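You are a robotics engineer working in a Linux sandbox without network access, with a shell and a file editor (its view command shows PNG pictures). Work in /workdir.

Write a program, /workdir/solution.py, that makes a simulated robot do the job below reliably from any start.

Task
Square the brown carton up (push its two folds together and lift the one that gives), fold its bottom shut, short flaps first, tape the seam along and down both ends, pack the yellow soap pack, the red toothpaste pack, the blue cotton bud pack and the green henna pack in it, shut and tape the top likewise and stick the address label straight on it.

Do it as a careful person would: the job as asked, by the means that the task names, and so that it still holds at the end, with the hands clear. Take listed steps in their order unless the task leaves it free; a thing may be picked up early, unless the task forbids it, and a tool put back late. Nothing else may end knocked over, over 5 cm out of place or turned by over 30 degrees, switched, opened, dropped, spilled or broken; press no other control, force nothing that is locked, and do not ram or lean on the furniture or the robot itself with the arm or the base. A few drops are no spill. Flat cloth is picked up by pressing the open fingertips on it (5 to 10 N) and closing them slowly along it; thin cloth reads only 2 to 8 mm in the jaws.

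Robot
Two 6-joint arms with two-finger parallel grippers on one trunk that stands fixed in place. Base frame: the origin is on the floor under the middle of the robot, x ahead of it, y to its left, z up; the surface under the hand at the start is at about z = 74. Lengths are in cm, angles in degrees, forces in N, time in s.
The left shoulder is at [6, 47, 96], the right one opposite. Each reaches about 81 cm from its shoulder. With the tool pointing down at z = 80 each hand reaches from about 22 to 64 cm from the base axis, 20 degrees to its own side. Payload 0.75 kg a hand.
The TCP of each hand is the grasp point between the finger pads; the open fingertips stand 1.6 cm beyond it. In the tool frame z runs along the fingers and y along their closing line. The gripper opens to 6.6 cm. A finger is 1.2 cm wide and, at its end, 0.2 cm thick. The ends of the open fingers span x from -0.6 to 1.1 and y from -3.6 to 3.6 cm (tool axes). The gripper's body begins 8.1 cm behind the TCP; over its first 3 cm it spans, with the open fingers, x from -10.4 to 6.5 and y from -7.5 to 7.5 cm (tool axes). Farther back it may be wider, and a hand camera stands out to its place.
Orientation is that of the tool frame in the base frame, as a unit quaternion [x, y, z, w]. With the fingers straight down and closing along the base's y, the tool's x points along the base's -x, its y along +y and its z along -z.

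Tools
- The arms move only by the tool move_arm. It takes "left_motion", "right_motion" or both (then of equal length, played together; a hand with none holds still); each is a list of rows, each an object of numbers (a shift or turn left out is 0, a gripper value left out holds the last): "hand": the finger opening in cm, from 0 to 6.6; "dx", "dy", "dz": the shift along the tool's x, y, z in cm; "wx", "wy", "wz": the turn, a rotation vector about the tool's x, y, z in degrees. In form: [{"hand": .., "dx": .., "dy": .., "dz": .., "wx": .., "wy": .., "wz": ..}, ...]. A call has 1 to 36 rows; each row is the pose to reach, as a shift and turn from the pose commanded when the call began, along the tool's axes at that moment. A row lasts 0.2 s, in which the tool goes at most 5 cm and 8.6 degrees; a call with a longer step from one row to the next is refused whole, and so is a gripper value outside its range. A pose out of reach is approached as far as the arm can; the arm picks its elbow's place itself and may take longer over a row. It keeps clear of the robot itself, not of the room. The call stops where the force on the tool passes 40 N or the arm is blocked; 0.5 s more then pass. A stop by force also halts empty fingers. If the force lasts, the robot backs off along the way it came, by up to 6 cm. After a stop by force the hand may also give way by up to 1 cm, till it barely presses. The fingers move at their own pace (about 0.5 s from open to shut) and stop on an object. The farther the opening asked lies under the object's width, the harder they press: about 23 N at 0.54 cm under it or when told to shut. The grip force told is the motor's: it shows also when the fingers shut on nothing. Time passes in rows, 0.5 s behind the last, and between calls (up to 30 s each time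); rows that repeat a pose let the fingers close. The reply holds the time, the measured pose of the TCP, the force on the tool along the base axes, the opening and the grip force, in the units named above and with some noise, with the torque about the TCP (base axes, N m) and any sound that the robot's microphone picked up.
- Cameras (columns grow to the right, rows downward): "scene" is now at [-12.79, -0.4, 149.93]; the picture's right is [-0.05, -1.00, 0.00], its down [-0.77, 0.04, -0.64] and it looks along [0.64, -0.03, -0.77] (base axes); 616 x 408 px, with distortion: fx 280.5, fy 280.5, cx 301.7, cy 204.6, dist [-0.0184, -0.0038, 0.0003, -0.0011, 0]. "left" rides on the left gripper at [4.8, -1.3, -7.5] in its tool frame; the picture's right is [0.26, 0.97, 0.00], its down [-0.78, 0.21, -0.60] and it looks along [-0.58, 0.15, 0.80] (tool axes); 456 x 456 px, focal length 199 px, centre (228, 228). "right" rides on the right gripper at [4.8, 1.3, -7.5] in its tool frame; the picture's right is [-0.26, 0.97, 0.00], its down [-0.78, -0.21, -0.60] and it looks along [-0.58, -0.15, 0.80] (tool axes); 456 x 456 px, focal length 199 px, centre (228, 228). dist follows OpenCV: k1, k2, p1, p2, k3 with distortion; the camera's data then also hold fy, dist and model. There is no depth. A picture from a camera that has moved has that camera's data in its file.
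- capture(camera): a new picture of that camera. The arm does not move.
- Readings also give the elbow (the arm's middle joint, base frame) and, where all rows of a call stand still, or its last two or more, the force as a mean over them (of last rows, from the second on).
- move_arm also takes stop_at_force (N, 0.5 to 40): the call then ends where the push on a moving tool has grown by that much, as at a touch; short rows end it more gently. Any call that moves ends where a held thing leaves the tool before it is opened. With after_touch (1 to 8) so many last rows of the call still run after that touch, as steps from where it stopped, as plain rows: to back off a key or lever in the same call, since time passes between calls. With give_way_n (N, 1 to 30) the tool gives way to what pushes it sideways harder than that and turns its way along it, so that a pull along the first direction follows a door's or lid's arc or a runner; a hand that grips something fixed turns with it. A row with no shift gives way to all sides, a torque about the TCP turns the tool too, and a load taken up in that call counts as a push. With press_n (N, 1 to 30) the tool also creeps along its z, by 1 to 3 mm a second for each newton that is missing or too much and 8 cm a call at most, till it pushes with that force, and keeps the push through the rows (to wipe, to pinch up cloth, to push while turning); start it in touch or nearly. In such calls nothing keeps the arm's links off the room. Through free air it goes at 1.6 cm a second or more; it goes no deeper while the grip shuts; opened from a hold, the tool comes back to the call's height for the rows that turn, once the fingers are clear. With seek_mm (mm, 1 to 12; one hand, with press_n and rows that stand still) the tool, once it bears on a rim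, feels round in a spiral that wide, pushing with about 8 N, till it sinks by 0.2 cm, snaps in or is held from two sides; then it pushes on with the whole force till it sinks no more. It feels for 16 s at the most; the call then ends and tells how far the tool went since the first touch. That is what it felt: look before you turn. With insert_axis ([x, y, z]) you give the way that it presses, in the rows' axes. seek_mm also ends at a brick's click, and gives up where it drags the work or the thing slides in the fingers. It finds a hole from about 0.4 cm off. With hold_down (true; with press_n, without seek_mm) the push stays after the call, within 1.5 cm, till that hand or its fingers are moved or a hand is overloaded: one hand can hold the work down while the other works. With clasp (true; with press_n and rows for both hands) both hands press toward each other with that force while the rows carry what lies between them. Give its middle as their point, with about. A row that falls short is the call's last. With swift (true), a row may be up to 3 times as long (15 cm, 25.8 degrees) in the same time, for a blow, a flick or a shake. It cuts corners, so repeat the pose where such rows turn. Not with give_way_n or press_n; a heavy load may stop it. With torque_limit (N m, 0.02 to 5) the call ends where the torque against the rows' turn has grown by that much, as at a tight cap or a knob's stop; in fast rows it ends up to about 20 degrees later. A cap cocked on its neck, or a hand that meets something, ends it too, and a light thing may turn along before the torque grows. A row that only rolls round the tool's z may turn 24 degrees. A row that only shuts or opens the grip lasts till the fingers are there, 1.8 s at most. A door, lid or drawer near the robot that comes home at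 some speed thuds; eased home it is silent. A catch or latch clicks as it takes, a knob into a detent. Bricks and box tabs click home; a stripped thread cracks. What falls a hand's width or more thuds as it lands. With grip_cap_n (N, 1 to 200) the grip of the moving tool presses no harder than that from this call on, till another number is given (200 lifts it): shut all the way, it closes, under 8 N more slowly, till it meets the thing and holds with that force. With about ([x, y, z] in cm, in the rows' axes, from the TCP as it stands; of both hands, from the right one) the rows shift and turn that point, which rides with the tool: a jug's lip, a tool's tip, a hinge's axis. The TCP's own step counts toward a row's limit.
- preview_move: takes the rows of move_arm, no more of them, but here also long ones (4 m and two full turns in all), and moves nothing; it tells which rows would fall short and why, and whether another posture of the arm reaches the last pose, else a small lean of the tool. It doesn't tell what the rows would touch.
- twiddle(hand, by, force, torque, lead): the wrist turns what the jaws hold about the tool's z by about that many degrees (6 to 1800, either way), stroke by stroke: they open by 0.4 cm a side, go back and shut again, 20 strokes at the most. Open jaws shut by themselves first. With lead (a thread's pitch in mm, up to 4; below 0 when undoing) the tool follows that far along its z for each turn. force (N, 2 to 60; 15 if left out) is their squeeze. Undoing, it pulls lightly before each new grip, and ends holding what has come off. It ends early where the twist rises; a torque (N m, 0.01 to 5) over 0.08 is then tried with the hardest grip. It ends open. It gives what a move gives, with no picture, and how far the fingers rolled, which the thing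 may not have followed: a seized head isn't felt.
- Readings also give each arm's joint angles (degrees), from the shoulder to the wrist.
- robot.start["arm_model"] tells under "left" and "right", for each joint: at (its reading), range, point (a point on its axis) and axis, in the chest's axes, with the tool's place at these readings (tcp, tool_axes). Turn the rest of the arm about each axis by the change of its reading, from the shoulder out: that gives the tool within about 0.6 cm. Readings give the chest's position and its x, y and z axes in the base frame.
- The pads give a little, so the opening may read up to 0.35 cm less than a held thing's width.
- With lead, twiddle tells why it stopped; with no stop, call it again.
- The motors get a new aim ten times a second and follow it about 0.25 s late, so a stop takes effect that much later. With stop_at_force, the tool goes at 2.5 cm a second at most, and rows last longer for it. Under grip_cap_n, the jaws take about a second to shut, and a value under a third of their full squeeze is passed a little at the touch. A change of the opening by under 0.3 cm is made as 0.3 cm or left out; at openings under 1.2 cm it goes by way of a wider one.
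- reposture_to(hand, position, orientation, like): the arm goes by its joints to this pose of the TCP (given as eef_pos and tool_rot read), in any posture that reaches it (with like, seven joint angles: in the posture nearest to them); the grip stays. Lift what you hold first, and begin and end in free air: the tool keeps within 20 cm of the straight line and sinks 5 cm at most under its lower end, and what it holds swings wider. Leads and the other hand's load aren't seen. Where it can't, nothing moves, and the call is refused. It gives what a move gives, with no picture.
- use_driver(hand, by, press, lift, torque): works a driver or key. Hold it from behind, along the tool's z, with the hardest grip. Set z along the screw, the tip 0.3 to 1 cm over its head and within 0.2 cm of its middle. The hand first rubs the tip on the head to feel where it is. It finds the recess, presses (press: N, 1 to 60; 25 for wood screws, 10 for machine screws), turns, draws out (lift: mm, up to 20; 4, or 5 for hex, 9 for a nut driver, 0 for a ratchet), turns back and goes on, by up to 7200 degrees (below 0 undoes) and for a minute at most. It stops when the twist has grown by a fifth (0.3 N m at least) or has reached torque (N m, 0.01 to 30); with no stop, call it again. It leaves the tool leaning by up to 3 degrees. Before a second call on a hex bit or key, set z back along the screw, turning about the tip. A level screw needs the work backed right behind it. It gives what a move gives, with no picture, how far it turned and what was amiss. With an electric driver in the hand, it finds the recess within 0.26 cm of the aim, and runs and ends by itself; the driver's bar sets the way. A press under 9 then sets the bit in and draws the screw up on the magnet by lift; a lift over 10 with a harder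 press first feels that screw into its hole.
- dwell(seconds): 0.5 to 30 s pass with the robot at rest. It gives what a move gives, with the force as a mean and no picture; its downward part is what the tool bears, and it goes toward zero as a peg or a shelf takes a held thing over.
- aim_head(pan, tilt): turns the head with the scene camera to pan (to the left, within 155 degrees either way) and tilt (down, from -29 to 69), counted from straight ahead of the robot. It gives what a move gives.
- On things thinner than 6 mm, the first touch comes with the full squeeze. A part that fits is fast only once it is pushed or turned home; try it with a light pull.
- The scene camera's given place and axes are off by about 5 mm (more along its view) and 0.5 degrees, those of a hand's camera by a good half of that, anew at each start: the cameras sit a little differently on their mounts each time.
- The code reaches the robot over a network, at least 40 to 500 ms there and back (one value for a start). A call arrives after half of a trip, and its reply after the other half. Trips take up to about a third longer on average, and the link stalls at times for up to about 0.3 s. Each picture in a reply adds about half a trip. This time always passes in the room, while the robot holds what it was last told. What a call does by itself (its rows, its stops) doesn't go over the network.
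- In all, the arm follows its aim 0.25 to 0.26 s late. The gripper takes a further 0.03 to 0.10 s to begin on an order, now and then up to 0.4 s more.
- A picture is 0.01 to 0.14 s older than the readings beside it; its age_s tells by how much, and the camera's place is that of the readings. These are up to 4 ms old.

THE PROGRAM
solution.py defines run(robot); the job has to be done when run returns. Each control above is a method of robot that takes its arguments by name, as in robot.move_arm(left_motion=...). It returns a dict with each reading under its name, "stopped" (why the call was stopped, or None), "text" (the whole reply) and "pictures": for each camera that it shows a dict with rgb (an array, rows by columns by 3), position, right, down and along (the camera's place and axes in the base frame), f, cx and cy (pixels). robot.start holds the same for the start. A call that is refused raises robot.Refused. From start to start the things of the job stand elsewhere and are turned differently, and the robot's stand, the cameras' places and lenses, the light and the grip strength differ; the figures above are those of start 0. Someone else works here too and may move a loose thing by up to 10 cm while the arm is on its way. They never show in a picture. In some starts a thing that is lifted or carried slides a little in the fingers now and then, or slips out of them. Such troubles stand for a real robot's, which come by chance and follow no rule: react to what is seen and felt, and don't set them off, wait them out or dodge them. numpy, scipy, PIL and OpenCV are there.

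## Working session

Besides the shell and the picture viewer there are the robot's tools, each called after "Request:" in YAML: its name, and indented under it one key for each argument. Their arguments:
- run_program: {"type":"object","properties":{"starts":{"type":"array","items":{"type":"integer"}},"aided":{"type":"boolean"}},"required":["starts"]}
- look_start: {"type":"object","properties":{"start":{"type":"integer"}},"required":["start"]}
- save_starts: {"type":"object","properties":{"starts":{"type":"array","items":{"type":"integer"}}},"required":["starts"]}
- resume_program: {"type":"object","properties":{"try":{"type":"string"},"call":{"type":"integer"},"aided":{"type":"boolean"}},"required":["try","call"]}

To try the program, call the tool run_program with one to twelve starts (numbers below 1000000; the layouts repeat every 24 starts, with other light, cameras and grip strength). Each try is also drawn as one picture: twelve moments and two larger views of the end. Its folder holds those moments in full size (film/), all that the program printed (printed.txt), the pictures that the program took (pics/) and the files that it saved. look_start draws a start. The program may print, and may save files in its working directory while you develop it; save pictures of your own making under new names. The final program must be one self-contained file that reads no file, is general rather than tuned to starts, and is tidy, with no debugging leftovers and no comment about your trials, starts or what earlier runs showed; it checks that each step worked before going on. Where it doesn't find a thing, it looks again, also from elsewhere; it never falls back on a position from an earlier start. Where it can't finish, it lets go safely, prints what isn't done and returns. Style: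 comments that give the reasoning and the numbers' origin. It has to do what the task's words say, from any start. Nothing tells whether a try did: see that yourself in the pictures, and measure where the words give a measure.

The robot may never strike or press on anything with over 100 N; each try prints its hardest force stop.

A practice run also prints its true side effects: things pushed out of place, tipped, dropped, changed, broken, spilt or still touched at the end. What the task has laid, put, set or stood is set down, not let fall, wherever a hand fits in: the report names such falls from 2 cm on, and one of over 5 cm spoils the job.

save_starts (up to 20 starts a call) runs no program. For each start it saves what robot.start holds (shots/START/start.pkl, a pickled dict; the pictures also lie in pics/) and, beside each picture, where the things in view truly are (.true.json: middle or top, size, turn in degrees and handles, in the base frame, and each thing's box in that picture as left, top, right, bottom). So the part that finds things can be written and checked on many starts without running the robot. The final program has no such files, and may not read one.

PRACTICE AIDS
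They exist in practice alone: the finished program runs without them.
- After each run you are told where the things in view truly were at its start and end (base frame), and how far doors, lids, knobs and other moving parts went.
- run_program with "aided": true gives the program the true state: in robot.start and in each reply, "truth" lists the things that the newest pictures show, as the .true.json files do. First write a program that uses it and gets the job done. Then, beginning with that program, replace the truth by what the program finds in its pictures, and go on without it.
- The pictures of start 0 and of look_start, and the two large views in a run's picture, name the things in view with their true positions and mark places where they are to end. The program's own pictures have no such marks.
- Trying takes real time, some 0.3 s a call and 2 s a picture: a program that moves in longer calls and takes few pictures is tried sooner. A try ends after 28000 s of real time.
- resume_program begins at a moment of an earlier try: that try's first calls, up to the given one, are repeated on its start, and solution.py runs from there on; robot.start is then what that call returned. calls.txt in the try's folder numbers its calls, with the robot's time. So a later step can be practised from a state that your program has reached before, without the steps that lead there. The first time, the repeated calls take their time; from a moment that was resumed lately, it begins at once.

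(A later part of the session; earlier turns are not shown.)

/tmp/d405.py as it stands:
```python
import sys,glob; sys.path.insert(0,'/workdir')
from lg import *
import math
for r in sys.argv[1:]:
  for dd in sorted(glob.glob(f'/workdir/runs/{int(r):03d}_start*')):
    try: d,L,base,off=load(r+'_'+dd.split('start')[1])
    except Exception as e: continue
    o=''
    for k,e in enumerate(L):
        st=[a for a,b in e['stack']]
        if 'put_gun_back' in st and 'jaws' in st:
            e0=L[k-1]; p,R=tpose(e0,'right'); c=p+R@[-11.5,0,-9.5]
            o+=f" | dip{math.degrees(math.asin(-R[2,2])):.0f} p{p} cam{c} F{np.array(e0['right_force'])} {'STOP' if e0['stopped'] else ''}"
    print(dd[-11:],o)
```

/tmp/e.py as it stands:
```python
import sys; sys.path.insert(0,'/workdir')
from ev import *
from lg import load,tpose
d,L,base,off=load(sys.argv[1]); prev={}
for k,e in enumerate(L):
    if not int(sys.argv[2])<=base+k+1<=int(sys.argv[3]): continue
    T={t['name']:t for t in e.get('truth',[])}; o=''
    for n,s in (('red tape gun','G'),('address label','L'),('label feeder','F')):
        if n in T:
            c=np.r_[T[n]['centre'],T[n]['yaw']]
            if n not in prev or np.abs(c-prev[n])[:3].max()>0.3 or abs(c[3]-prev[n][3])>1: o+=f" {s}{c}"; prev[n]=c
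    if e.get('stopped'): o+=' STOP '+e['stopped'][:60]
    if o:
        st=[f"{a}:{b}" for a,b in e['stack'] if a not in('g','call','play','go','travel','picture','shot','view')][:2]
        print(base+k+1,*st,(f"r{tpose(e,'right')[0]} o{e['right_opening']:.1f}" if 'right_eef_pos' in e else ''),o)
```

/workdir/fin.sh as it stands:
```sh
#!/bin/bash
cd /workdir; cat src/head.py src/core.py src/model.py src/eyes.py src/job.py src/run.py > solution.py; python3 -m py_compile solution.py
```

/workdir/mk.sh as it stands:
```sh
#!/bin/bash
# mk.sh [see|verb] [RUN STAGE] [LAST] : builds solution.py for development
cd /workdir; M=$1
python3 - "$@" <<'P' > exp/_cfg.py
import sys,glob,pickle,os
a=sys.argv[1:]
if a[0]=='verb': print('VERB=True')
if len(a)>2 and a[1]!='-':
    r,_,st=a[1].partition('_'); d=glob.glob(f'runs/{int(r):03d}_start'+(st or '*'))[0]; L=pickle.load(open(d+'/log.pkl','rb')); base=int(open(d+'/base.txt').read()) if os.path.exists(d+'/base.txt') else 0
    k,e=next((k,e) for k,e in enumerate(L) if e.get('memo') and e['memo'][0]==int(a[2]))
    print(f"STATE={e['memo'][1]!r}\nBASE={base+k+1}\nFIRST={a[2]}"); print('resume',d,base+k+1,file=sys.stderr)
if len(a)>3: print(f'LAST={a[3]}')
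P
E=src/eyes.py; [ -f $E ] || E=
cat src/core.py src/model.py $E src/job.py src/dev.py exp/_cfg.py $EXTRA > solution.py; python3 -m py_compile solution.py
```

```bash
cd /workdir && python3 /tmp/d405.py 83 | tr '|' '\n'; python3 /tmp/e.py 83 125 300 | cut -c1-150 | grep -v -E "tape_|lay_strip"; ./mk.sh see
```

```text
/083_start0  
 dip43 p[ 36.2 -36.6  77.3] cam[ 21.4 -35.9  75.5] F[-11.5  -3.9  15.3]  
 dip44 p[ 36.4 -36.7  77.5] cam[ 21.6 -35.9  75.7] F[-6.3 -3.5  6.9]  
 dip43 p[ 36.2 -36.5  77.5] cam[ 21.4 -35.8  75.7] F[-10.2  -3.8  11.9]  
 dip43 p[ 36.5 -36.6  77.5] cam[ 21.7 -36.3  75.7] F[-6.  -2.2  7.2] 
125 carton:763 carton:1892   G[ 38.9 -34.2  77.7  -4. ] L[ 41.5 -48.3  82.3 -94. ] F[ 44.1 -48.5  78.5 -94. ]
142 jaws:998 take_gun:1991 r[ 31.1 -36.4  77.3] o2.2  G[ 38.8 -34.4  77.7  -2. ]
143 take_gun:1992 step:1621 r[ 27.9 -41.1  77.3] o2.2  G[ 35.2 -37.3  77.7  11. ]
150 jaws:998 lay_gun_ready:1470 r[ 28.  -41.5  77.3] o2.2  G[ 35.2 -37.5  77.7  13. ]
151 lay_gun_ready:1471 take_gun:1484 r[ 32.1 -36.7  77.2] o2.2  G[ 39.8 -34.9  77.7  -4. ]
164 take_gun:1493 take_gun:1994 r[ 35.4 -36.8  81. ] o2.2  G[ 39.3 -34.7  80.6  -3. ]
165 take_gun:1494 take_gun:1994 r[ 35.5 -36.7  92. ] o2.2  G[ 39.3 -34.6  91.6  -3. ]
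167 put_gun_back:1531 take_gun:1994 r[ 35.7 -36.8  90.3] o2.2  G[ 39.5 -34.6  90.2  -3. ]
169 put_gun_back:1533 take_gun:1994 r[ 35.8 -36.9  80.4] o2.2  G[ 39.7 -34.8  80.3  -3. ]
170 put_gun_back:1534 take_gun:1994 r[ 36.2 -36.6  77.3] o2.2  G[ 39.9 -34.4  77.7  -3. ]
177 jaws:998 take_gun:1991 r[ 32.2 -36.8  77.4] o2.2  G[ 39.9 -34.6  77.7  -1. ]
178 take_gun:1992 step:1621 r[ 26.4 -33.4  77.4] o2.2  G[ 34.3 -33.1  77.7 -14. ]
186 lay_gun_ready:1471 take_gun:1484 r[ 32.  -36.3  77.4] o2.2  G[ 39.8 -34.4  77.7  -3. ]
199 take_gun:1493 take_gun:1994 r[ 35.7 -36.4  81.1] o2.2  G[ 39.2 -34.2  80.7  -2. ]
200 take_gun:1494 take_gun:1994 r[ 35.6 -36.1  92.3] o2.2  G[ 39.1 -34.   91.9  -2. ]
202 put_gun_back:1531 take_gun:1994 r[ 35.9 -37.   90.3] o2.2  G[ 39.4 -34.8  90.1  -3. ]
204 put_gun_back:1533 take_gun:1994 r[ 35.9 -37.   80.5] o2.2  G[ 39.5 -34.9  80.3  -3. ]
205 put_gun_back:1534 take_gun:1994 r[ 36.4 -36.7  77.5] o2.2  G[ 39.9 -34.6  77.7  -3. ]
213 take_gun:1992 step:1621 r[ 30.5 -41.2  77.1] o2.2  G[ 37.2 -36.6  77.7  19. ]
221 lay_gun_ready:1471 take_gun:1484 r[ 32.1 -36.1  77.3] o2.2  G[ 39.8 -34.1  77.7  -2. ]
234 take_gun:1493 take_gun:1994 r[ 35.5 -36.3  81. ] o2.2  G[ 39.2 -34.   80.6  -1. ]
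235 take_gun:1494 take_gun:1994 r[ 35.6 -36.1  92. ] o2.2  G[ 39.2 -33.8  91.4  -1. ]
237 put_gun_back:1531 take_gun:1994 r[ 35.7 -36.9  90.6] o2.2  G[ 39.4 -34.8  90.2  -3. ]
239 put_gun_back:1533 take_gun:1994 r[ 35.7 -36.8  80.6] o2.2  G[ 39.5 -34.7  80.3  -3. ]
240 put_gun_back:1534 take_gun:1994 r[ 36.2 -36.5  77.5] o2.2  G[ 39.9 -34.3  77.7  -3. ]
254 take_gun:1493 take_gun:1995 r[ 35.5 -36.4  81. ] o2.2  G[ 39.4 -34.2  80.6  -2. ]
255 take_gun:1494 take_gun:1995 r[ 35.7 -36.   92.1] o2.2  G[ 39.6 -33.8  91.7  -1. ]
277 step:1623 attempts:1061 r[ 19.4   1.9 116.3] o2.2  G[ 21.7   0.1 113.5 -28. ]
280 put_gun_back:1530 step:1626 r[ 37.9 -12.9 124.8] o2.2  G[ 39.8 -14.1 121.3 -23. ]
281 put_gun_back:1531 step:1626 r[ 36.4 -36.6  90.6] o2.2  G[ 40.6 -34.6  90.3  -6. ]
283 put_gun_back:1533 step:1626 r[ 36.2 -36.8  80.4] o2.2  G[ 40.3 -34.7  80.3  -3. ]
284 put_gun_back:1534 step:1626 r[ 36.5 -36.6  77.5] o2.2  G[ 40.6 -34.4  77.8  -2. ]
```

```bash
cd /workdir && ./fin.sh && rm -rf src_084 && cp -r src src_084 && cp solution.py src_084/ && grep -n -i -E "truth|pickle|open\(" solution.py; wc -l solution.py
```

```text
1850 solution.py
```

Request:
run_program:
  starts: [69,72,73,74,76,78,79,80,82,83,85,86]

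```text
start 69: the program ran to its end; ended at 945 s after 429 calls; force stops 0; side effects: none; picture: runs/084_start69/film.png
truly, at the start (base frame, cm): brown carton middle [46.5, 0.8, 74.2], turned -105.0 degrees; yellow soap pack middle [35.3, 21.8, 76.4], turned 0.0 degrees; brown carton inside top [42.5, 1.9, 81.8], turned -105.0 degrees; red toothpaste pack middle [37.6, 30.8, 76.4], turned 0.0 degrees; blue cotton bud pack middle [52.8, 30.8, 76.6], turned 0.0 degrees; green henna pack middle [50.3, 21.8, 76.5], turned 0.0 degrees; address label middle [48.4, -48.6, 82.3], turned -91.0 degrees; brown carton back bottom flap middle [34.2, -11.4, 75.1], turned to 0.0 degrees (shut 90.0, open 0.0); beige parts board middle [43.8, 25.8, 74.4], turned -90.0 degrees; brown carton back wall middle [42.6, -13.7, 75.1], turned to 178.0 degrees (shut 90.0, open 0.0); brown carton front bottom flap middle [38.2, 3.0, 74.2], turned to 0.0 degrees (shut 90.0, open 0.0); brown carton back top flap middle [50.9, -16.0, 75.1], turned to 0.0 degrees (shut 90.0, open 0.0); brown carton left bottom flap middle [39.5, 6.3, 74.8], turned to 0.0 degrees (shut 90.0, open 0.0); brown carton left wall middle [47.4, 4.1, 74.8], turned to 2.0 degrees (shut 90.0, open 0.0); red tape gun middle [45.1, -34.7, 77.7], turned -1.0 degrees; brown carton front top flap middle [54.8, -1.5, 74.2], turned to 0.0 degrees (shut 90.0, open 0.0)
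truly, at the end (base frame, cm): brown carton middle [42.7, -15.9, 79.0], turned -179.0 degrees; yellow soap pack middle [41.2, -5.2, 76.2], turned -4.0 degrees; brown carton inside top [42.6, -8.2, 74.8], turned -179.0 degrees; red toothpaste pack middle [40.5, -11.7, 76.3], turned -1.0 degrees; blue cotton bud pack middle [40.7, -4.8, 79.6], turned -3.0 degrees; green henna pack middle [40.1, -11.5, 79.6], turned -1.0 degrees; address label middle [43.2, -11.8, 84.0], turned -91.0 degrees; red tape gun middle [45.7, -34.9, 77.7], turned 2.0 degrees; label feeder middle [51.0, -48.7, 78.5], turned -91.0 degrees; black parts board middle [45.0, -41.6, 74.4], turned -91.0 degrees; brown carton front top flap middle [42.6, -12.1, 83.8], turned to 90.3 degrees (shut 90.0, open 0.0); brown carton right top flap middle [35.2, -8.2, 83.4], turned to 90.0 degrees (shut 90.0, open 0.0); beige parts board middle [43.8, 25.8, 74.4], turned -90.0 degrees; brown carton left top flap middle [50.0, -8.2, 82.5], turned to 104.2 degrees (shut 90.0, open 0.0); brown carton front bottom flap middle [42.6, -12.1, 74.2], turned to 90.0 degrees (shut 90.0, open 0.0); yellow t-shirt middle [66.9, 46.2, 77.4], its own corners (two of the hem, then the upper outer ends) [[62.9, 44.0, 74.5], [66.6, 43.8, 74.6], [73.2, 38.3, 74.5], [66.7, 52.3, 77.8]], the middle of its top edge [71.5, 48.5, 74.6], 19% lying open
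truly, parts that move: brown carton back bottom flap turns from 90 (shut) to 0 (open) degrees: 0 at the start, 0 to 91.4 on the way, 90 at the end; brown carton back wall turns from 90 (shut) to 0 (open) degrees: 178 at the start, 45 to 178 on the way, 90.7 at the end; brown carton front bottom flap turns from 90 (shut) to 0 (open) degrees: 0 at the start, 0 to 91.1 on the way, 90 at the end; brown carton back top flap turns from 90 (shut) to 0 (open) degrees: 0 at the start, -100.5 to 90.9 on the way, 90.2 at the end; brown carton left bottom flap turns from 90 (shut) to 0 (open) degrees: 0 at the start, 0 to 172 on the way, 89.7 at the end; brown carton left wall turns from 90 (shut) to 0 (open) degrees: 2 at the start, 2 to 135 on the way, 89.3 at the end; brown carton front top flap turns from 90 (shut) to 0 (open) degrees: 0 at the start, -98.8 to 91.4 on the way, 90.3 at the end; brown carton left top flap turns from 90 (shut) to 0 (open) degrees: 0 at the start, 0 to 172 on the way, 104.2 at the end
The carton is packed, taped and labelled.

start 72: the program ran to its end; ended at 1123 s after 484 calls; force stops 1, the hardest at 40 N; side effects: none; picture: runs/084_start72/film.png
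truly, at the start (base frame, cm): brown carton middle [39.5, 2.9, 74.2], turned -87.0 degrees; yellow soap pack middle [30.3, 21.8, 76.4], turned 0.0 degrees; brown carton inside top [35.3, 2.7, 81.8], turned -87.0 degrees; red toothpaste pack middle [32.6, 30.8, 76.4], turned 0.0 degrees; blue cotton bud pack middle [47.8, 30.8, 76.6], turned 0.0 degrees; green henna pack middle [45.3, 21.8, 76.5], turned 0.0 degrees; address label middle [41.5, -48.3, 82.3], turned -94.0 degrees; brown carton back bottom flap middle [31.6, -12.5, 75.1], turned to 0.0 degrees (shut 90.0, open 0.0); brown carton back wall middle [40.2, -12.0, 75.1], turned to 178.0 degrees (shut 90.0, open 0.0); brown carton front bottom flap middle [30.9, 2.5, 74.2], turned to 0.0 degrees (shut 90.0, open 0.0); brown carton left bottom flap middle [31.1, 6.0, 74.8], turned to 0.0 degrees (shut 90.0, open 0.0); brown carton left wall middle [39.4, 6.4, 74.8], turned to 2.0 degrees (shut 90.0, open 0.0); brown carton back top flap middle [48.9, -11.6, 75.1], turned to 0.0 degrees (shut 90.0, open 0.0); brown carton front top flap middle [48.2, 3.3, 74.2], turned to 0.0 degrees (shut 90.0, open 0.0); brown carton left top flap middle [47.6, 6.8, 74.8], turned to 0.0 degrees (shut 90.0, open 0.0); beige parts board middle [38.8, 25.8, 74.4], turned -90.0 degrees
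truly, at the end (base frame, cm): brown carton middle [42.0, -15.1, 79.0], turned 179.0 degrees; yellow soap pack middle [40.2, -4.2, 76.2], turned -5.0 degrees; brown carton inside top [42.1, -7.4, 74.8], turned 179.0 degrees; red toothpaste pack middle [40.0, -10.9, 76.3], turned 0.0 degrees; blue cotton bud pack middle [40.4, -2.8, 79.6], turned -5.0 degrees; green henna pack middle [39.7, -10.8, 79.6], turned -2.0 degrees; address label middle [42.9, -10.6, 84.0], turned -90.0 degrees; red tape gun middle [39.9, -34.7, 77.7], turned -5.0 degrees; label feeder middle [44.1, -48.5, 78.5], turned -94.0 degrees; black parts board middle [38.5, -41.1, 74.4], turned -94.0 degrees; brown carton front top flap middle [42.0, -11.3, 83.8], turned to 90.3 degrees (shut 90.0, open 0.0); yellow t-shirt middle [61.9, 46.2, 77.4], its own corners (two of the hem, then the upper outer ends) [[57.9, 44.0, 74.5], [61.6, 43.8, 74.6], [68.2, 38.3, 74.5], [61.7, 52.3, 77.8]], the middle of its top edge [66.5, 48.5, 74.6], 19% lying open; white wash tub middle [61.8, 45.0, 78.0], turned -90.0 degrees; brown carton right top flap middle [34.7, -7.3, 83.4], turned to 90.0 degrees (shut 90.0, open 0.0); beige parts board middle [38.8, 25.8, 74.4], turned -90.0 degrees; brown carton left top flap middle [49.5, -7.6, 82.7], turned to 100.7 degrees (shut 90.0, open 0.0)
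truly, parts that move: brown carton back bottom flap turns from 90 (shut) to 0 (open) degrees: 0 at the start, 0 to 91.4 on the way, 90 at the end; brown carton back wall turns from 90 (shut) to 0 (open) degrees: 178 at the start, 45 to 178 on the way, 90.3 at the end; brown carton front bottom flap turns from 90 (shut) to 0 (open) degrees: 0 at the start, 0 to 91.3 on the way, 90 at the end; brown carton left bottom flap turns from 90 (shut) to 0 (open) degrees: 0 at the start, 0 to 172 on the way, 89.7 at the end; brown carton left wall turns from 90 (shut) to 0 (open) degrees: 2 at the start, 2 to 135 on the way, 89.7 at the end; brown carton back top flap turns from 90 (shut) to 0 (open) degrees: 0 at the start, -105.2 to 90.4 on the way, 90.2 at the end; brown carton front top flap turns from 90 (shut) to 0 (open) degrees: 0 at the start, -99.8 to 91.3 on the way, 90.3 at the end; brown carton left top flap turns from 90 (shut) to 0 (open) degrees: 0 at the start, 0 to 171.8 on the way, 100.7 at the end
folding the long flaps: stopped in row 18 (right hand): the force on the tool passed its limit at 40 N (the readings are from after the stop); the commanded pose is now the measured one
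The carton is packed, taped and labelled.

start 73: the program ran to its end; ended at 877 s after 429 calls; force stops 0; side effects: none; picture: runs/084_start73/film.png
truly, at the start (base frame, cm): yellow soap pack middle [42.9, 26.1, 76.4], turned 0.0 degrees; brown carton inside top [41.0, 5.6, 81.8], turned -80.0 degrees; red toothpaste pack middle [45.2, 35.1, 76.4], turned 0.0 degrees; blue cotton bud pack middle [60.4, 35.2, 76.6], turned 0.0 degrees; green henna pack middle [57.9, 26.2, 76.5], turned 0.0 degrees; address label middle [53.6, -48.1, 82.3], turned -96.0 degrees; brown carton back bottom flap middle [39.2, -9.9, 75.1], turned to 0.0 degrees (shut 90.0, open 0.0); brown carton front bottom flap middle [36.6, 4.8, 74.2], turned to 0.0 degrees (shut 90.0, open 0.0); brown carton left bottom flap middle [36.4, 8.4, 74.8], turned to 0.0 degrees (shut 90.0, open 0.0); brown carton back wall middle [47.7, -8.5, 75.1], turned to 178.0 degrees (shut 90.0, open 0.0); brown carton left wall middle [44.5, 9.8, 74.8], turned to 2.0 degrees (shut 90.0, open 0.0); brown carton back top flap middle [56.2, -7.0, 75.1], turned to 0.0 degrees (shut 90.0, open 0.0); brown carton front top flap middle [53.6, 7.8, 74.2], turned to 0.0 degrees (shut 90.0, open 0.0); brown carton left top flap middle [52.7, 11.2, 74.8], turned to 0.0 degrees (shut 90.0, open 0.0); red tape gun middle [51.6, -34.0, 77.7], turned -6.0 degrees; beige parts board middle [51.4, 30.1, 74.4], turned -90.0 degrees
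truly, at the end (base frame, cm): brown carton middle [41.7, -16.2, 79.0], turned 179.0 degrees; yellow soap pack middle [40.1, -5.6, 76.2], turned -7.0 degrees; brown carton inside top [41.9, -8.5, 74.8], turned 179.0 degrees; red toothpaste pack middle [39.5, -11.8, 76.3], turned -1.0 degrees; blue cotton bud pack middle [40.1, -3.8, 79.6], turned -5.0 degrees; green henna pack middle [39.1, -11.7, 79.6], turned -3.0 degrees; address label middle [42.0, -12.2, 84.0], turned -92.0 degrees; red tape gun middle [52.3, -34.3, 77.7], turned -7.0 degrees; black parts board middle [50.9, -40.8, 74.4], turned -96.0 degrees; label feeder middle [56.2, -48.4, 78.5], turned -96.0 degrees; brown carton front top flap middle [41.8, -12.4, 83.8], turned to 90.3 degrees (shut 90.0, open 0.0); brown carton right top flap middle [34.5, -8.3, 83.4], turned to 90.0 degrees (shut 90.0, open 0.0); beige parts board middle [51.4, 30.1, 74.4], turned -90.0 degrees; brown carton left top flap middle [49.3, -8.7, 82.5], turned to 104.0 degrees (shut 90.0, open 0.0); brown carton front bottom flap middle [41.8, -12.4, 74.2], turned to 90.0 degrees (shut 90.0, open 0.0); brown carton back top flap middle [41.9, -4.6, 83.8], turned to 90.1 degrees (shut 90.0, open 0.0)
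truly, parts that move: brown carton back bottom flap turns from 90 (shut) to 0 (open) degrees: 0 at the start, 0 to 91.3 on the way, 90 at the end; brown carton front bottom flap turns from 90 (shut) to 0 (open) degrees: 0 at the start, 0 to 91 on the way, 90 at the end; brown carton left bottom flap turns from 90 (shut) to 0 (open) degrees: 0 at the start, 0 to 166.7 on the way, 89.7 at the end; brown carton back wall turns from 90 (shut) to 0 (open) degrees: 178 at the start, 45 to 178 on the way, 90.7 at the end; brown carton left wall turns from 90 (shut) to 0 (open) degrees: 2 at the start, 2 to 135 on the way, 89.3 at the end; brown carton back top flap turns from 90 (shut) to 0 (open) degrees: 0 at the start, -103.9 to 90.9 on the way, 90.1 at the end; brown carton front top flap turns from 90 (shut) to 0 (open) degrees: 0 at the start, -100.1 to 91.4 on the way, 90.3 at the end; brown carton left top flap turns from 90 (shut) to 0 (open) degrees: 0 at the start, 0 to 172 on the way, 104 at the end
The carton is packed, taped and labelled.

start 74: the program ran to its end; ended at 873 s after 428 calls; force stops 0; side effects: none; picture: runs/084_start74/film.png
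truly, at the start (base frame, cm): brown carton middle [42.7, 1.5, 74.2], turned -90.0 degrees; yellow soap pack middle [35.3, 21.8, 76.4], turned 0.0 degrees; brown carton inside top [38.5, 1.5, 81.8], turned -90.0 degrees; red toothpaste pack middle [37.6, 30.8, 76.4], turned 0.0 degrees; blue cotton bud pack middle [52.8, 30.8, 76.6], turned 0.0 degrees; green henna pack middle [50.3, 21.8, 76.5], turned 0.0 degrees; address label middle [47.3, -48.0, 82.3], turned -90.0 degrees; brown carton back bottom flap middle [34.1, -13.5, 75.1], turned to 0.0 degrees (shut 90.0, open 0.0); brown carton front bottom flap middle [34.1, 1.5, 74.2], turned to 0.0 degrees (shut 90.0, open 0.0); brown carton back wall middle [42.7, -13.5, 75.1], turned to 178.0 degrees (shut 90.0, open 0.0); brown carton left bottom flap middle [34.5, 5.0, 74.8], turned to 0.0 degrees (shut 90.0, open 0.0); brown carton left wall middle [42.7, 5.0, 74.8], turned to 2.0 degrees (shut 90.0, open 0.0); brown carton back top flap middle [51.4, -13.5, 75.1], turned to 0.0 degrees (shut 90.0, open 0.0); brown carton front top flap middle [51.4, 1.5, 74.2], turned to 0.0 degrees (shut 90.0, open 0.0); brown carton left top flap middle [51.0, 5.0, 74.8], turned to 0.0 degrees (shut 90.0, open 0.0); beige parts board middle [43.8, 25.8, 74.4], turned -90.0 degrees
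truly, at the end (base frame, cm): brown carton middle [42.4, -15.8, 79.0], turned 179.0 degrees; yellow soap pack middle [40.6, -4.8, 76.2], turned -8.0 degrees; brown carton inside top [42.5, -8.1, 74.8], turned 179.0 degrees; red toothpaste pack middle [40.1, -11.4, 76.3], turned -1.0 degrees; blue cotton bud pack middle [41.2, -4.5, 79.6], turned -8.0 degrees; green henna pack middle [39.6, -11.4, 79.6], turned -3.0 degrees; address label middle [42.7, -11.5, 84.0], turned -91.0 degrees; red tape gun middle [44.4, -34.5, 77.7], turned 0.0 degrees; label feeder middle [49.9, -48.0, 78.5], turned -90.0 degrees; black parts board middle [43.8, -41.0, 74.4], turned -90.0 degrees; brown carton front top flap middle [42.5, -12.0, 83.8], turned to 90.3 degrees (shut 90.0, open 0.0); brown carton right top flap middle [35.1, -7.9, 83.4], turned to 90.0 degrees (shut 90.0, open 0.0); beige parts board middle [43.8, 25.8, 74.4], turned -90.0 degrees; brown carton left top flap middle [49.9, -8.3, 82.5], turned to 104.0 degrees (shut 90.0, open 0.0); brown carton front bottom flap middle [42.5, -12.0, 74.2], turned to 90.0 degrees (shut 90.0, open 0.0); yellow t-shirt middle [66.9, 46.2, 77.4], its own corners (two of the hem, then the upper outer ends) [[62.9, 44.0, 74.5], [66.6, 43.8, 74.6], [73.2, 38.3, 74.5], [66.7, 52.3, 77.8]], the middle of its top edge [71.5, 48.5, 74.6], 19% lying open
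truly, parts that move: brown carton back bottom flap turns from 90 (shut) to 0 (open) degrees: 0 at the start, 0 to 91.4 on the way, 90 at the end; brown carton front bottom flap turns from 90 (shut) to 0 (open) degrees: 0 at the start, 0 to 91.2 on the way, 90 at the end; brown carton back wall turns from 90 (shut) to 0 (open) degrees: 178 at the start, 45 to 178 on the way, 90.9 at the end; brown carton left bottom flap turns from 90 (shut) to 0 (open) degrees: 0 at the start, 0 to 172 on the way, 89.7 at the end; brown carton left wall turns from 90 (shut) to 0 (open) degrees: 2 at the start, 2 to 135 on the way, 89.1 at the end; brown carton back top flap turns from 90 (shut) to 0 (open) degrees: 0 at the start, -103.5 to 91 on the way, 90.1 at the end; brown carton front top flap turns from 90 (shut) to 0 (open) degrees: 0 at the start, -97.5 to 91.4 on the way, 90.3 at the end; brown carton left top flap turns from 90 (shut) to 0 (open) degrees: 0 at the start, 0 to 172 on the way, 104 at the end
The carton is packed, taped and labelled.

start 76: the program ran to its end; ended at 986 s after 449 calls; force stops 0; side effects: none; picture: runs/084_start76/film.png
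truly, at the start (base frame, cm): brown carton middle [47.1, 5.1, 74.2], turned -102.0 degrees; yellow soap pack middle [41.5, 26.0, 76.4], turned -2.0 degrees; brown carton inside top [43.0, 6.0, 81.8], turned -102.0 degrees; red toothpaste pack middle [44.0, 35.0, 76.4], turned -2.0 degrees; blue cotton bud pack middle [59.2, 34.6, 76.6], turned -2.0 degrees; green henna pack middle [56.5, 25.6, 76.5], turned -2.0 degrees; address label middle [56.2, -45.8, 82.3], turned -82.0 degrees; brown carton back bottom flap middle [35.6, -7.8, 75.1], turned to 0.0 degrees (shut 90.0, open 0.0); brown carton back wall middle [44.1, -9.6, 75.1], turned to 178.0 degrees (shut 90.0, open 0.0); beige parts board middle [50.1, 29.8, 74.4], turned -92.0 degrees; brown carton front bottom flap middle [38.7, 6.9, 74.2], turned to 0.0 degrees (shut 90.0, open 0.0); brown carton back top flap middle [52.6, -11.3, 75.1], turned to 0.0 degrees (shut 90.0, open 0.0); brown carton left bottom flap middle [39.7, 10.2, 74.8], turned to 0.0 degrees (shut 90.0, open 0.0); brown carton left wall middle [47.8, 8.6, 74.8], turned to 2.0 degrees (shut 90.0, open 0.0); brown carton front top flap middle [55.6, 3.4, 74.2], turned to 0.0 degrees (shut 90.0, open 0.0); brown carton left top flap middle [55.9, 6.9, 74.8], turned to 0.0 degrees (shut 90.0, open 0.0)
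truly, at the end (base frame, cm): brown carton middle [42.4, -16.0, 79.0], turned 179.0 degrees; yellow soap pack middle [40.6, -5.0, 76.2], turned -3.0 degrees; red toothpaste pack middle [39.6, -11.8, 76.3], turned -2.0 degrees; blue cotton bud pack middle [40.7, -3.6, 79.6], turned -6.0 degrees; green henna pack middle [39.9, -11.8, 79.6], turned -2.0 degrees; address label middle [43.8, -11.6, 84.0], turned -91.0 degrees; red tape gun middle [51.1, -33.2, 77.7], turned 7.0 degrees; black parts board middle [51.7, -39.3, 74.4], turned -82.0 degrees; label feeder middle [58.8, -45.4, 78.5], turned -82.0 degrees; brown carton front top flap middle [42.4, -12.2, 83.8], turned to 90.3 degrees (shut 90.0, open 0.0); beige parts board middle [50.1, 29.8, 74.4], turned -92.0 degrees; brown carton right top flap middle [34.9, -8.1, 83.4], turned to 90.0 degrees (shut 90.0, open 0.0); brown carton left top flap middle [49.8, -8.6, 82.5], turned to 104.3 degrees (shut 90.0, open 0.0); brown carton front bottom flap middle [42.4, -12.2, 74.2], turned to 90.0 degrees (shut 90.0, open 0.0); brown carton back top flap middle [42.2, -4.4, 83.8], turned to 90.2 degrees (shut 90.0, open 0.0); brown carton right wall middle [31.1, -8.1, 79.0], turned to 88.3 degrees (shut 90.0, open 0.0)
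truly, parts that move: brown carton back bottom flap turns from 90 (shut) to 0 (open) degrees: 0 at the start, 0 to 91 on the way, 90 at the end; brown carton back wall turns from 90 (shut) to 0 (open) degrees: 178 at the start, 45 to 178 on the way, 91.7 at the end; brown carton front bottom flap turns from 90 (shut) to 0 (open) degrees: 0 at the start, 0 to 90.9 on the way, 90 at the end; brown carton back top flap turns from 90 (shut) to 0 (open) degrees: 0 at the start, -102.4 to 90.7 on the way, 90.2 at the end; brown carton left bottom flap turns from 90 (shut) to 0 (open) degrees: 0 at the start, 0 to 172 on the way, 89.7 at the end; brown carton left wall turns from 90 (shut) to 0 (open) degrees: 2 at the start, 2 to 135 on the way, 88.3 at the end; brown carton front top flap turns from 90 (shut) to 0 (open) degrees: 0 at the start, -100.2 to 91.5 on the way, 90.3 at the end; brown carton left top flap turns from 90 (shut) to 0 (open) degrees: 0 at the start, 0 to 172 on the way, 104.3 at the end
The carton is packed, taped and labelled.

start 78: the program ran to its end; ended at 925 s after 436 calls; force stops 0; side effects: none; picture: runs/084_start78/film.png
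truly, at the start (base frame, cm): brown carton middle [42.7, 2.2, 74.2], turned -83.0 degrees; yellow soap pack middle [35.3, 21.8, 76.4], turned 0.0 degrees; brown carton inside top [38.5, 1.6, 81.8], turned -83.0 degrees; red toothpaste pack middle [37.6, 30.8, 76.4], turned 0.0 degrees; blue cotton bud pack middle [52.8, 30.8, 76.6], turned 0.0 degrees; green henna pack middle [50.3, 21.8, 76.5], turned 0.0 degrees; address label middle [46.1, -46.7, 82.3], turned -90.0 degrees; brown carton back bottom flap middle [36.0, -13.8, 75.1], turned to 0.0 degrees (shut 90.0, open 0.0); brown carton back wall middle [44.6, -12.7, 75.1], turned to 178.0 degrees (shut 90.0, open 0.0); beige parts board middle [43.8, 25.8, 74.4], turned -90.0 degrees; brown carton front bottom flap middle [34.1, 1.1, 74.2], turned to 0.0 degrees (shut 90.0, open 0.0); brown carton left bottom flap middle [34.1, 4.6, 74.8], turned to 0.0 degrees (shut 90.0, open 0.0); brown carton left wall middle [42.2, 5.6, 74.8], turned to 2.0 degrees (shut 90.0, open 0.0); brown carton back top flap middle [53.2, -11.6, 75.1], turned to 0.0 degrees (shut 90.0, open 0.0); brown carton left top flap middle [50.4, 6.7, 74.8], turned to 0.0 degrees (shut 90.0, open 0.0); red tape gun middle [42.6, -32.8, 77.7], turned 0.0 degrees
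truly, at the end (base frame, cm): brown carton middle [42.6, -15.4, 79.0], turned 180.0 degrees; yellow soap pack middle [40.8, -5.0, 76.2], turned -3.0 degrees; red toothpaste pack middle [40.4, -11.6, 76.3], turned 0.0 degrees; blue cotton bud pack middle [40.5, -4.5, 79.6], turned -5.0 degrees; green henna pack middle [40.2, -11.5, 79.6], turned -1.0 degrees; address label middle [42.7, -10.6, 84.0], turned -90.0 degrees; red tape gun middle [43.6, -33.1, 77.7], turned 2.0 degrees; label feeder middle [48.7, -46.7, 78.5], turned -90.0 degrees; black parts board middle [42.6, -39.7, 74.4], turned -90.0 degrees; brown carton front top flap middle [42.7, -11.6, 83.8], turned to 90.3 degrees (shut 90.0, open 0.0); brown carton right top flap middle [35.1, -7.6, 83.4], turned to 90.0 degrees (shut 90.0, open 0.0); beige parts board middle [43.8, 25.8, 74.4], turned -90.0 degrees; brown carton left top flap middle [49.9, -7.9, 82.5], turned to 104.1 degrees (shut 90.0, open 0.0); brown carton front bottom flap middle [42.7, -11.6, 74.2], turned to 90.0 degrees (shut 90.0, open 0.0); yellow t-shirt middle [66.9, 46.2, 77.4], its own corners (two of the hem, then the upper outer ends) [[62.9, 44.0, 74.5], [66.6, 43.8, 74.6], [73.2, 38.3, 74.5], [66.7, 52.3, 77.8]], the middle of its top edge [71.5, 48.5, 74.6], 19% lying open; brown carton back top flap middle [42.3, -3.9, 83.8], turned to 90.1 degrees (shut 90.0, open 0.0)
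truly, parts that move: brown carton back bottom flap turns from 90 (shut) to 0 (open) degrees: 0 at the start, 0 to 90.9 on the way, 90 at the end; brown carton back wall turns from 90 (shut) to 0 (open) degrees: 178 at the start, 45 to 178 on the way, 91.7 at the end; brown carton front bottom flap turns from 90 (shut) to 0 (open) degrees: 0 at the start, 0 to 90.9 on the way, 90 at the end; brown carton left bottom flap turns from 90 (shut) to 0 (open) degrees: 0 at the start, 0 to 172 on the way, 89.7 at the end; brown carton left wall turns from 90 (shut) to 0 (open) degrees: 2 at the start, 2 to 135 on the way, 88.3 at the end; brown carton back top flap turns from 90 (shut) to 0 (open) degrees: 0 at the start, -102.5 to 90.6 on the way, 90.1 at the end; brown carton left top flap turns from 90 (shut) to 0 (open) degrees: 0 at the start, 0 to 172 on the way, 104.1 at the end; brown carton front top flap turns from 90 (shut) to 0 (open) degrees: 0 at the start, -96.9 to 91.2 on the way, 90.3 at the end
The carton is packed, taped and labelled.

start 79: the program ran to its end; ended at 884 s after 430 calls; force stops 0; side effects: none; picture: runs/084_start79/film.png
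truly, at the start (base frame, cm): brown carton middle [41.3, 0.5, 74.2], turned -74.0 degrees; yellow soap pack middle [35.3, 21.8, 76.4], turned 0.0 degrees; brown carton inside top [37.2, -0.7, 81.8], turned -74.0 degrees; red toothpaste pack middle [37.6, 30.8, 76.4], turned 0.0 degrees; blue cotton bud pack middle [52.8, 30.8, 76.6], turned 0.0 degrees; green henna pack middle [50.3, 21.8, 76.5], turned 0.0 degrees; address label middle [48.2, -48.1, 82.3], turned -88.0 degrees; brown carton back bottom flap middle [37.1, -16.3, 75.1], turned to 0.0 degrees (shut 90.0, open 0.0); beige parts board middle [43.8, 25.8, 74.4], turned -90.0 degrees; brown carton back wall middle [45.4, -13.9, 75.1], turned to 178.0 degrees (shut 90.0, open 0.0); brown carton front bottom flap middle [33.0, -1.9, 74.2], turned to 0.0 degrees (shut 90.0, open 0.0); brown carton left bottom flap middle [32.4, 1.6, 74.8], turned to 0.0 degrees (shut 90.0, open 0.0); brown carton left wall middle [40.3, 3.9, 74.8], turned to 2.0 degrees (shut 90.0, open 0.0); brown carton back top flap middle [53.7, -11.5, 75.1], turned to 0.0 degrees (shut 90.0, open 0.0); brown carton left top flap middle [48.2, 6.1, 74.8], turned to 0.0 degrees (shut 90.0, open 0.0); red tape gun middle [44.1, -34.4, 77.7], turned 2.0 degrees
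truly, at the end (base frame, cm): brown carton middle [42.7, -15.8, 79.0], turned 179.0 degrees; yellow soap pack middle [41.3, -5.0, 76.2], turned -7.0 degrees; brown carton inside top [42.8, -8.2, 74.8], turned 179.0 degrees; red toothpaste pack middle [40.0, -11.6, 76.3], turned -3.0 degrees; blue cotton bud pack middle [41.1, -3.7, 79.6], turned -8.0 degrees; green henna pack middle [40.3, -11.2, 79.6], turned -3.0 degrees; address label middle [43.0, -11.5, 84.0], turned -89.0 degrees; red tape gun middle [44.9, -34.4, 77.7], turned 2.0 degrees; label feeder middle [50.8, -48.0, 78.5], turned -88.0 degrees; black parts board middle [44.4, -41.3, 74.4], turned -88.0 degrees; brown carton front top flap middle [42.8, -12.0, 83.8], turned to 90.3 degrees (shut 90.0, open 0.0); brown carton right top flap middle [35.4, -8.0, 83.4], turned to 90.0 degrees (shut 90.0, open 0.0); beige parts board middle [43.8, 25.8, 74.4], turned -90.0 degrees; brown carton left top flap middle [50.2, -8.3, 82.5], turned to 104.0 degrees (shut 90.0, open 0.0); yellow t-shirt middle [66.9, 46.2, 77.4], its own corners (two of the hem, then the upper outer ends) [[62.9, 44.0, 74.5], [66.6, 43.8, 74.6], [73.2, 38.3, 74.5], [66.7, 52.3, 77.8]], the middle of its top edge [71.5, 48.5, 74.6], 19% lying open; brown carton front bottom flap middle [42.8, -12.0, 74.2], turned to 90.0 degrees (shut 90.0, open 0.0)
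truly, parts that move: brown carton back bottom flap turns from 90 (shut) to 0 (open) degrees: 0 at the start, 0 to 91.3 on the way, 90 at the end; brown carton back wall turns from 90 (shut) to 0 (open) degrees: 178 at the start, 45 to 178 on the way, 90.7 at the end; brown carton front bottom flap turns from 90 (shut) to 0 (open) degrees: 0 at the start, 0 to 91.1 on the way, 90 at the end; brown carton left bottom flap turns from 90 (shut) to 0 (open) degrees: 0 at the start, 0 to 168.2 on the way, 89.7 at the end; brown carton left wall turns from 90 (shut) to 0 (open) degrees: 2 at the start, 2 to 135 on the way, 89.3 at the end; brown carton back top flap turns from 90 (shut) to 0 (open) degrees: 0 at the start, -99.8 to 90.7 on the way, 90.1 at the end; brown carton left top flap turns from 90 (shut) to 0 (open) degrees: 0 at the start, 0 to 172 on the way, 104 at the end; brown carton front top flap turns from 90 (shut) to 0 (open) degrees: 0 at the start, -98.8 to 91.4 on the way, 90.3 at the end
The carton is packed, taped and labelled.

start 80: the program ran to its end; ended at 932 s after 434 calls; force stops 0; side effects: none; picture: runs/084_start80/film.png
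truly, at the start (base frame, cm): yellow soap pack middle [35.3, 21.8, 76.4], turned 0.0 degrees; brown carton inside top [41.8, 2.2, 81.8], turned -93.0 degrees; red toothpaste pack middle [37.6, 30.8, 76.4], turned 0.0 degrees; blue cotton bud pack middle [52.8, 30.8, 76.6], turned 0.0 degrees; green henna pack middle [50.3, 21.8, 76.5], turned 0.0 degrees; address label middle [46.4, -48.4, 82.3], turned -90.0 degrees; brown carton back bottom flap middle [36.7, -12.6, 75.1], turned to 0.0 degrees (shut 90.0, open 0.0); brown carton back wall middle [45.3, -13.0, 75.1], turned to 178.0 degrees (shut 90.0, open 0.0); brown carton front bottom flap middle [37.4, 2.4, 74.2], turned to 0.0 degrees (shut 90.0, open 0.0); brown carton left bottom flap middle [37.9, 5.9, 74.8], turned to 0.0 degrees (shut 90.0, open 0.0); brown carton left wall middle [46.1, 5.5, 74.8], turned to 2.0 degrees (shut 90.0, open 0.0); brown carton back top flap middle [53.9, -13.4, 75.1], turned to 0.0 degrees (shut 90.0, open 0.0); brown carton front top flap middle [54.6, 1.6, 74.2], turned to 0.0 degrees (shut 90.0, open 0.0); brown carton left top flap middle [54.4, 5.1, 74.8], turned to 0.0 degrees (shut 90.0, open 0.0); red tape gun middle [42.8, -34.6, 77.7], turned 0.0 degrees; beige parts board middle [43.8, 25.8, 74.4], turned -90.0 degrees
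truly, at the end (base frame, cm): brown carton middle [42.2, -15.8, 79.0], turned 178.0 degrees; yellow soap pack middle [40.5, -5.1, 76.2], turned -5.0 degrees; red toothpaste pack middle [39.6, -11.3, 76.3], turned -2.0 degrees; blue cotton bud pack middle [41.0, -4.6, 79.6], turned -1.0 degrees; green henna pack middle [39.7, -11.3, 79.6], turned -4.0 degrees; address label middle [42.5, -11.1, 84.0], turned -91.0 degrees; red tape gun middle [43.7, -33.9, 77.7], turned -1.0 degrees; label feeder middle [49.0, -48.4, 78.5], turned -90.0 degrees; black parts board middle [42.8, -41.4, 74.4], turned -90.0 degrees; brown carton front top flap middle [42.3, -11.9, 83.8], turned to 90.3 degrees (shut 90.0, open 0.0); brown carton right top flap middle [34.9, -7.8, 83.4], turned to 90.0 degrees (shut 90.0, open 0.0); brown carton left top flap middle [49.7, -8.4, 82.5], turned to 104.1 degrees (shut 90.0, open 0.0); beige parts board middle [43.8, 25.8, 74.4], turned -90.0 degrees; brown carton front bottom flap middle [42.3, -11.9, 74.2], turned to 90.0 degrees (shut 90.0, open 0.0); yellow t-shirt middle [66.9, 46.2, 77.4], its own corners (two of the hem, then the upper outer ends) [[62.9, 44.1, 74.5], [66.6, 43.9, 74.6], [73.2, 38.3, 74.5], [66.7, 52.3, 77.8]], the middle of its top edge [71.5, 48.5, 74.6], 19% lying open; white wash tub middle [66.8, 45.1, 78.0], turned -90.0 degrees
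truly, parts that move: brown carton back bottom flap turns from 90 (shut) to 0 (open) degrees: 0 at the start, 0 to 91.1 on the way, 90 at the end; brown carton back wall turns from 90 (shut) to 0 (open) degrees: 178 at the start, 45 to 178 on the way, 91.3 at the end; brown carton front bottom flap turns from 90 (shut) to 0 (open) degrees: 0 at the start, 0 to 90.9 on the way, 90 at the end; brown carton left bottom flap turns from 90 (shut) to 0 (open) degrees: 0 at the start, 0 to 170.8 on the way, 89.7 at the end; brown carton left wall turns from 90 (shut) to 0 (open) degrees: 2 at the start, 2 to 135 on the way, 88.7 at the end; brown carton back top flap turns from 90 (shut) to 0 (open) degrees: 0 at the start, -101 to 90.6 on the way, 90.1 at the end; brown carton front top flap turns from 90 (shut) to 0 (open) degrees: 0 at the start, -98.7 to 91.5 on the way, 90.3 at the end; brown carton left top flap turns from 90 (shut) to 0 (open) degrees: 0 at the start, 0 to 172 on the way, 104.1 at the end
The carton is packed, taped and labelled.

start 82: the program ran to its end; ended at 344 s after 171 calls; force stops 5, the hardest at 43 N; side effects: none; picture: runs/084_start82/film.png
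truly, at the start (base frame, cm): brown carton middle [43.6, 6.1, 74.2], turned -76.0 degrees; yellow soap pack middle [40.3, 26.8, 76.4], turned 0.0 degrees; brown carton inside top [39.5, 5.0, 81.8], turned -76.0 degrees; red toothpaste pack middle [42.6, 35.8, 76.4], turned 0.0 degrees; blue cotton bud pack middle [57.8, 35.8, 76.6], turned 0.0 degrees; green henna pack middle [55.3, 26.8, 76.5], turned 0.0 degrees; address label middle [53.3, -45.7, 82.3], turned -92.0 degrees; brown carton back bottom flap middle [39.0, -10.6, 75.1], turned to 0.0 degrees (shut 90.0, open 0.0); brown carton front bottom flap middle [35.3, 3.9, 74.2], turned to 0.0 degrees (shut 90.0, open 0.0); brown carton left bottom flap middle [34.8, 7.4, 74.8], turned to 0.0 degrees (shut 90.0, open 0.0); brown carton back wall middle [47.4, -8.4, 75.1], turned to 178.0 degrees (shut 90.0, open 0.0); brown carton left wall middle [42.7, 9.5, 74.8], turned to 2.0 degrees (shut 90.0, open 0.0); brown carton back top flap middle [55.7, -6.3, 75.1], turned to 0.0 degrees (shut 90.0, open 0.0); brown carton front top flap middle [52.0, 8.2, 74.2], turned to 0.0 degrees (shut 90.0, open 0.0); brown carton left top flap middle [50.7, 11.5, 74.8], turned to 0.0 degrees (shut 90.0, open 0.0); beige parts board middle [48.8, 30.8, 74.4], turned -90.0 degrees
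truly, at the end (base frame, cm): yellow soap pack middle [40.8, 26.6, 76.4], turned -1.0 degrees; brown carton inside top [39.9, 9.5, 84.2], turned -63.0 degrees; red toothpaste pack middle [42.6, 35.8, 76.4], turned 0.0 degrees; blue cotton bud pack middle [57.8, 35.8, 76.6], turned 0.0 degrees; green henna pack middle [55.4, 26.8, 76.5], turned 0.0 degrees; address label middle [53.3, -45.7, 82.3], turned -92.0 degrees; label feeder middle [55.9, -45.8, 78.5], turned -92.0 degrees; black parts board middle [50.1, -38.6, 74.4], turned -92.0 degrees; red tape gun middle [50.3, -31.8, 77.7], turned 0.0 degrees; beige parts board middle [48.8, 30.8, 74.4], turned -90.0 degrees; brown carton left top flap middle [49.4, 19.0, 78.3], turned to -1.8 degrees (shut 90.0, open 0.0); brown carton left wall middle [42.0, 15.3, 77.8], turned to 2.0 degrees (shut 90.0, open 0.0); brown carton front top flap middle [51.3, 16.1, 77.3], turned to 2.3 degrees (shut 90.0, open 0.0); yellow t-shirt middle [71.9, 51.2, 77.4], its own corners (two of the hem, then the upper outer ends) [[67.9, 49.0, 74.5], [71.6, 48.8, 74.6], [78.2, 43.3, 74.5], [71.7, 57.3, 77.8]], the middle of its top edge [76.5, 53.5, 74.6], 19% lying open; white wash tub middle [71.8, 50.0, 78.0], turned -90.0 degrees; brown carton left bottom flap middle [34.6, 11.6, 77.5], turned to 0.2 degrees (shut 90.0, open 0.0)
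truly, parts that move: brown carton back bottom flap turns from 90 (shut) to 0 (open) degrees: 0 at the start, -1.9 to 0 on the way, -1.3 at the end; brown carton front bottom flap turns from 90 (shut) to 0 (open) degrees: 0 at the start, -0.1 to 0.2 on the way, -0.1 at the end; brown carton left bottom flap turns from 90 (shut) to 0 (open) degrees: 0 at the start, 0 to 0.2 on the way, 0.2 at the end; brown carton back wall turns from 90 (shut) to 0 (open) degrees: 178 at the start, 177.8 to 178 on the way, 178 at the end; brown carton left wall turns from 90 (shut) to 0 (open) degrees: 2 at the start, 2 to 2.2 on the way, 2 at the end; brown carton back top flap turns from 90 (shut) to 0 (open) degrees: 0 at the start, 0 to 0.3 on the way, -0 at the end; brown carton front top flap turns from 90 (shut) to 0 (open) degrees: 0 at the start, 0 to 3.3 on the way, 2.3 at the end; brown carton left top flap turns from 90 (shut) to 0 (open) degrees: 0 at the start, -2.7 to 0 on the way, -1.8 at the end
squaring the carton up: stopped in row 1 (left hand): the force on the tool passed its limit at 40 N (the readings are from after the stop); the commanded pose is now the measured one
squaring the carton up: the carton came up flat
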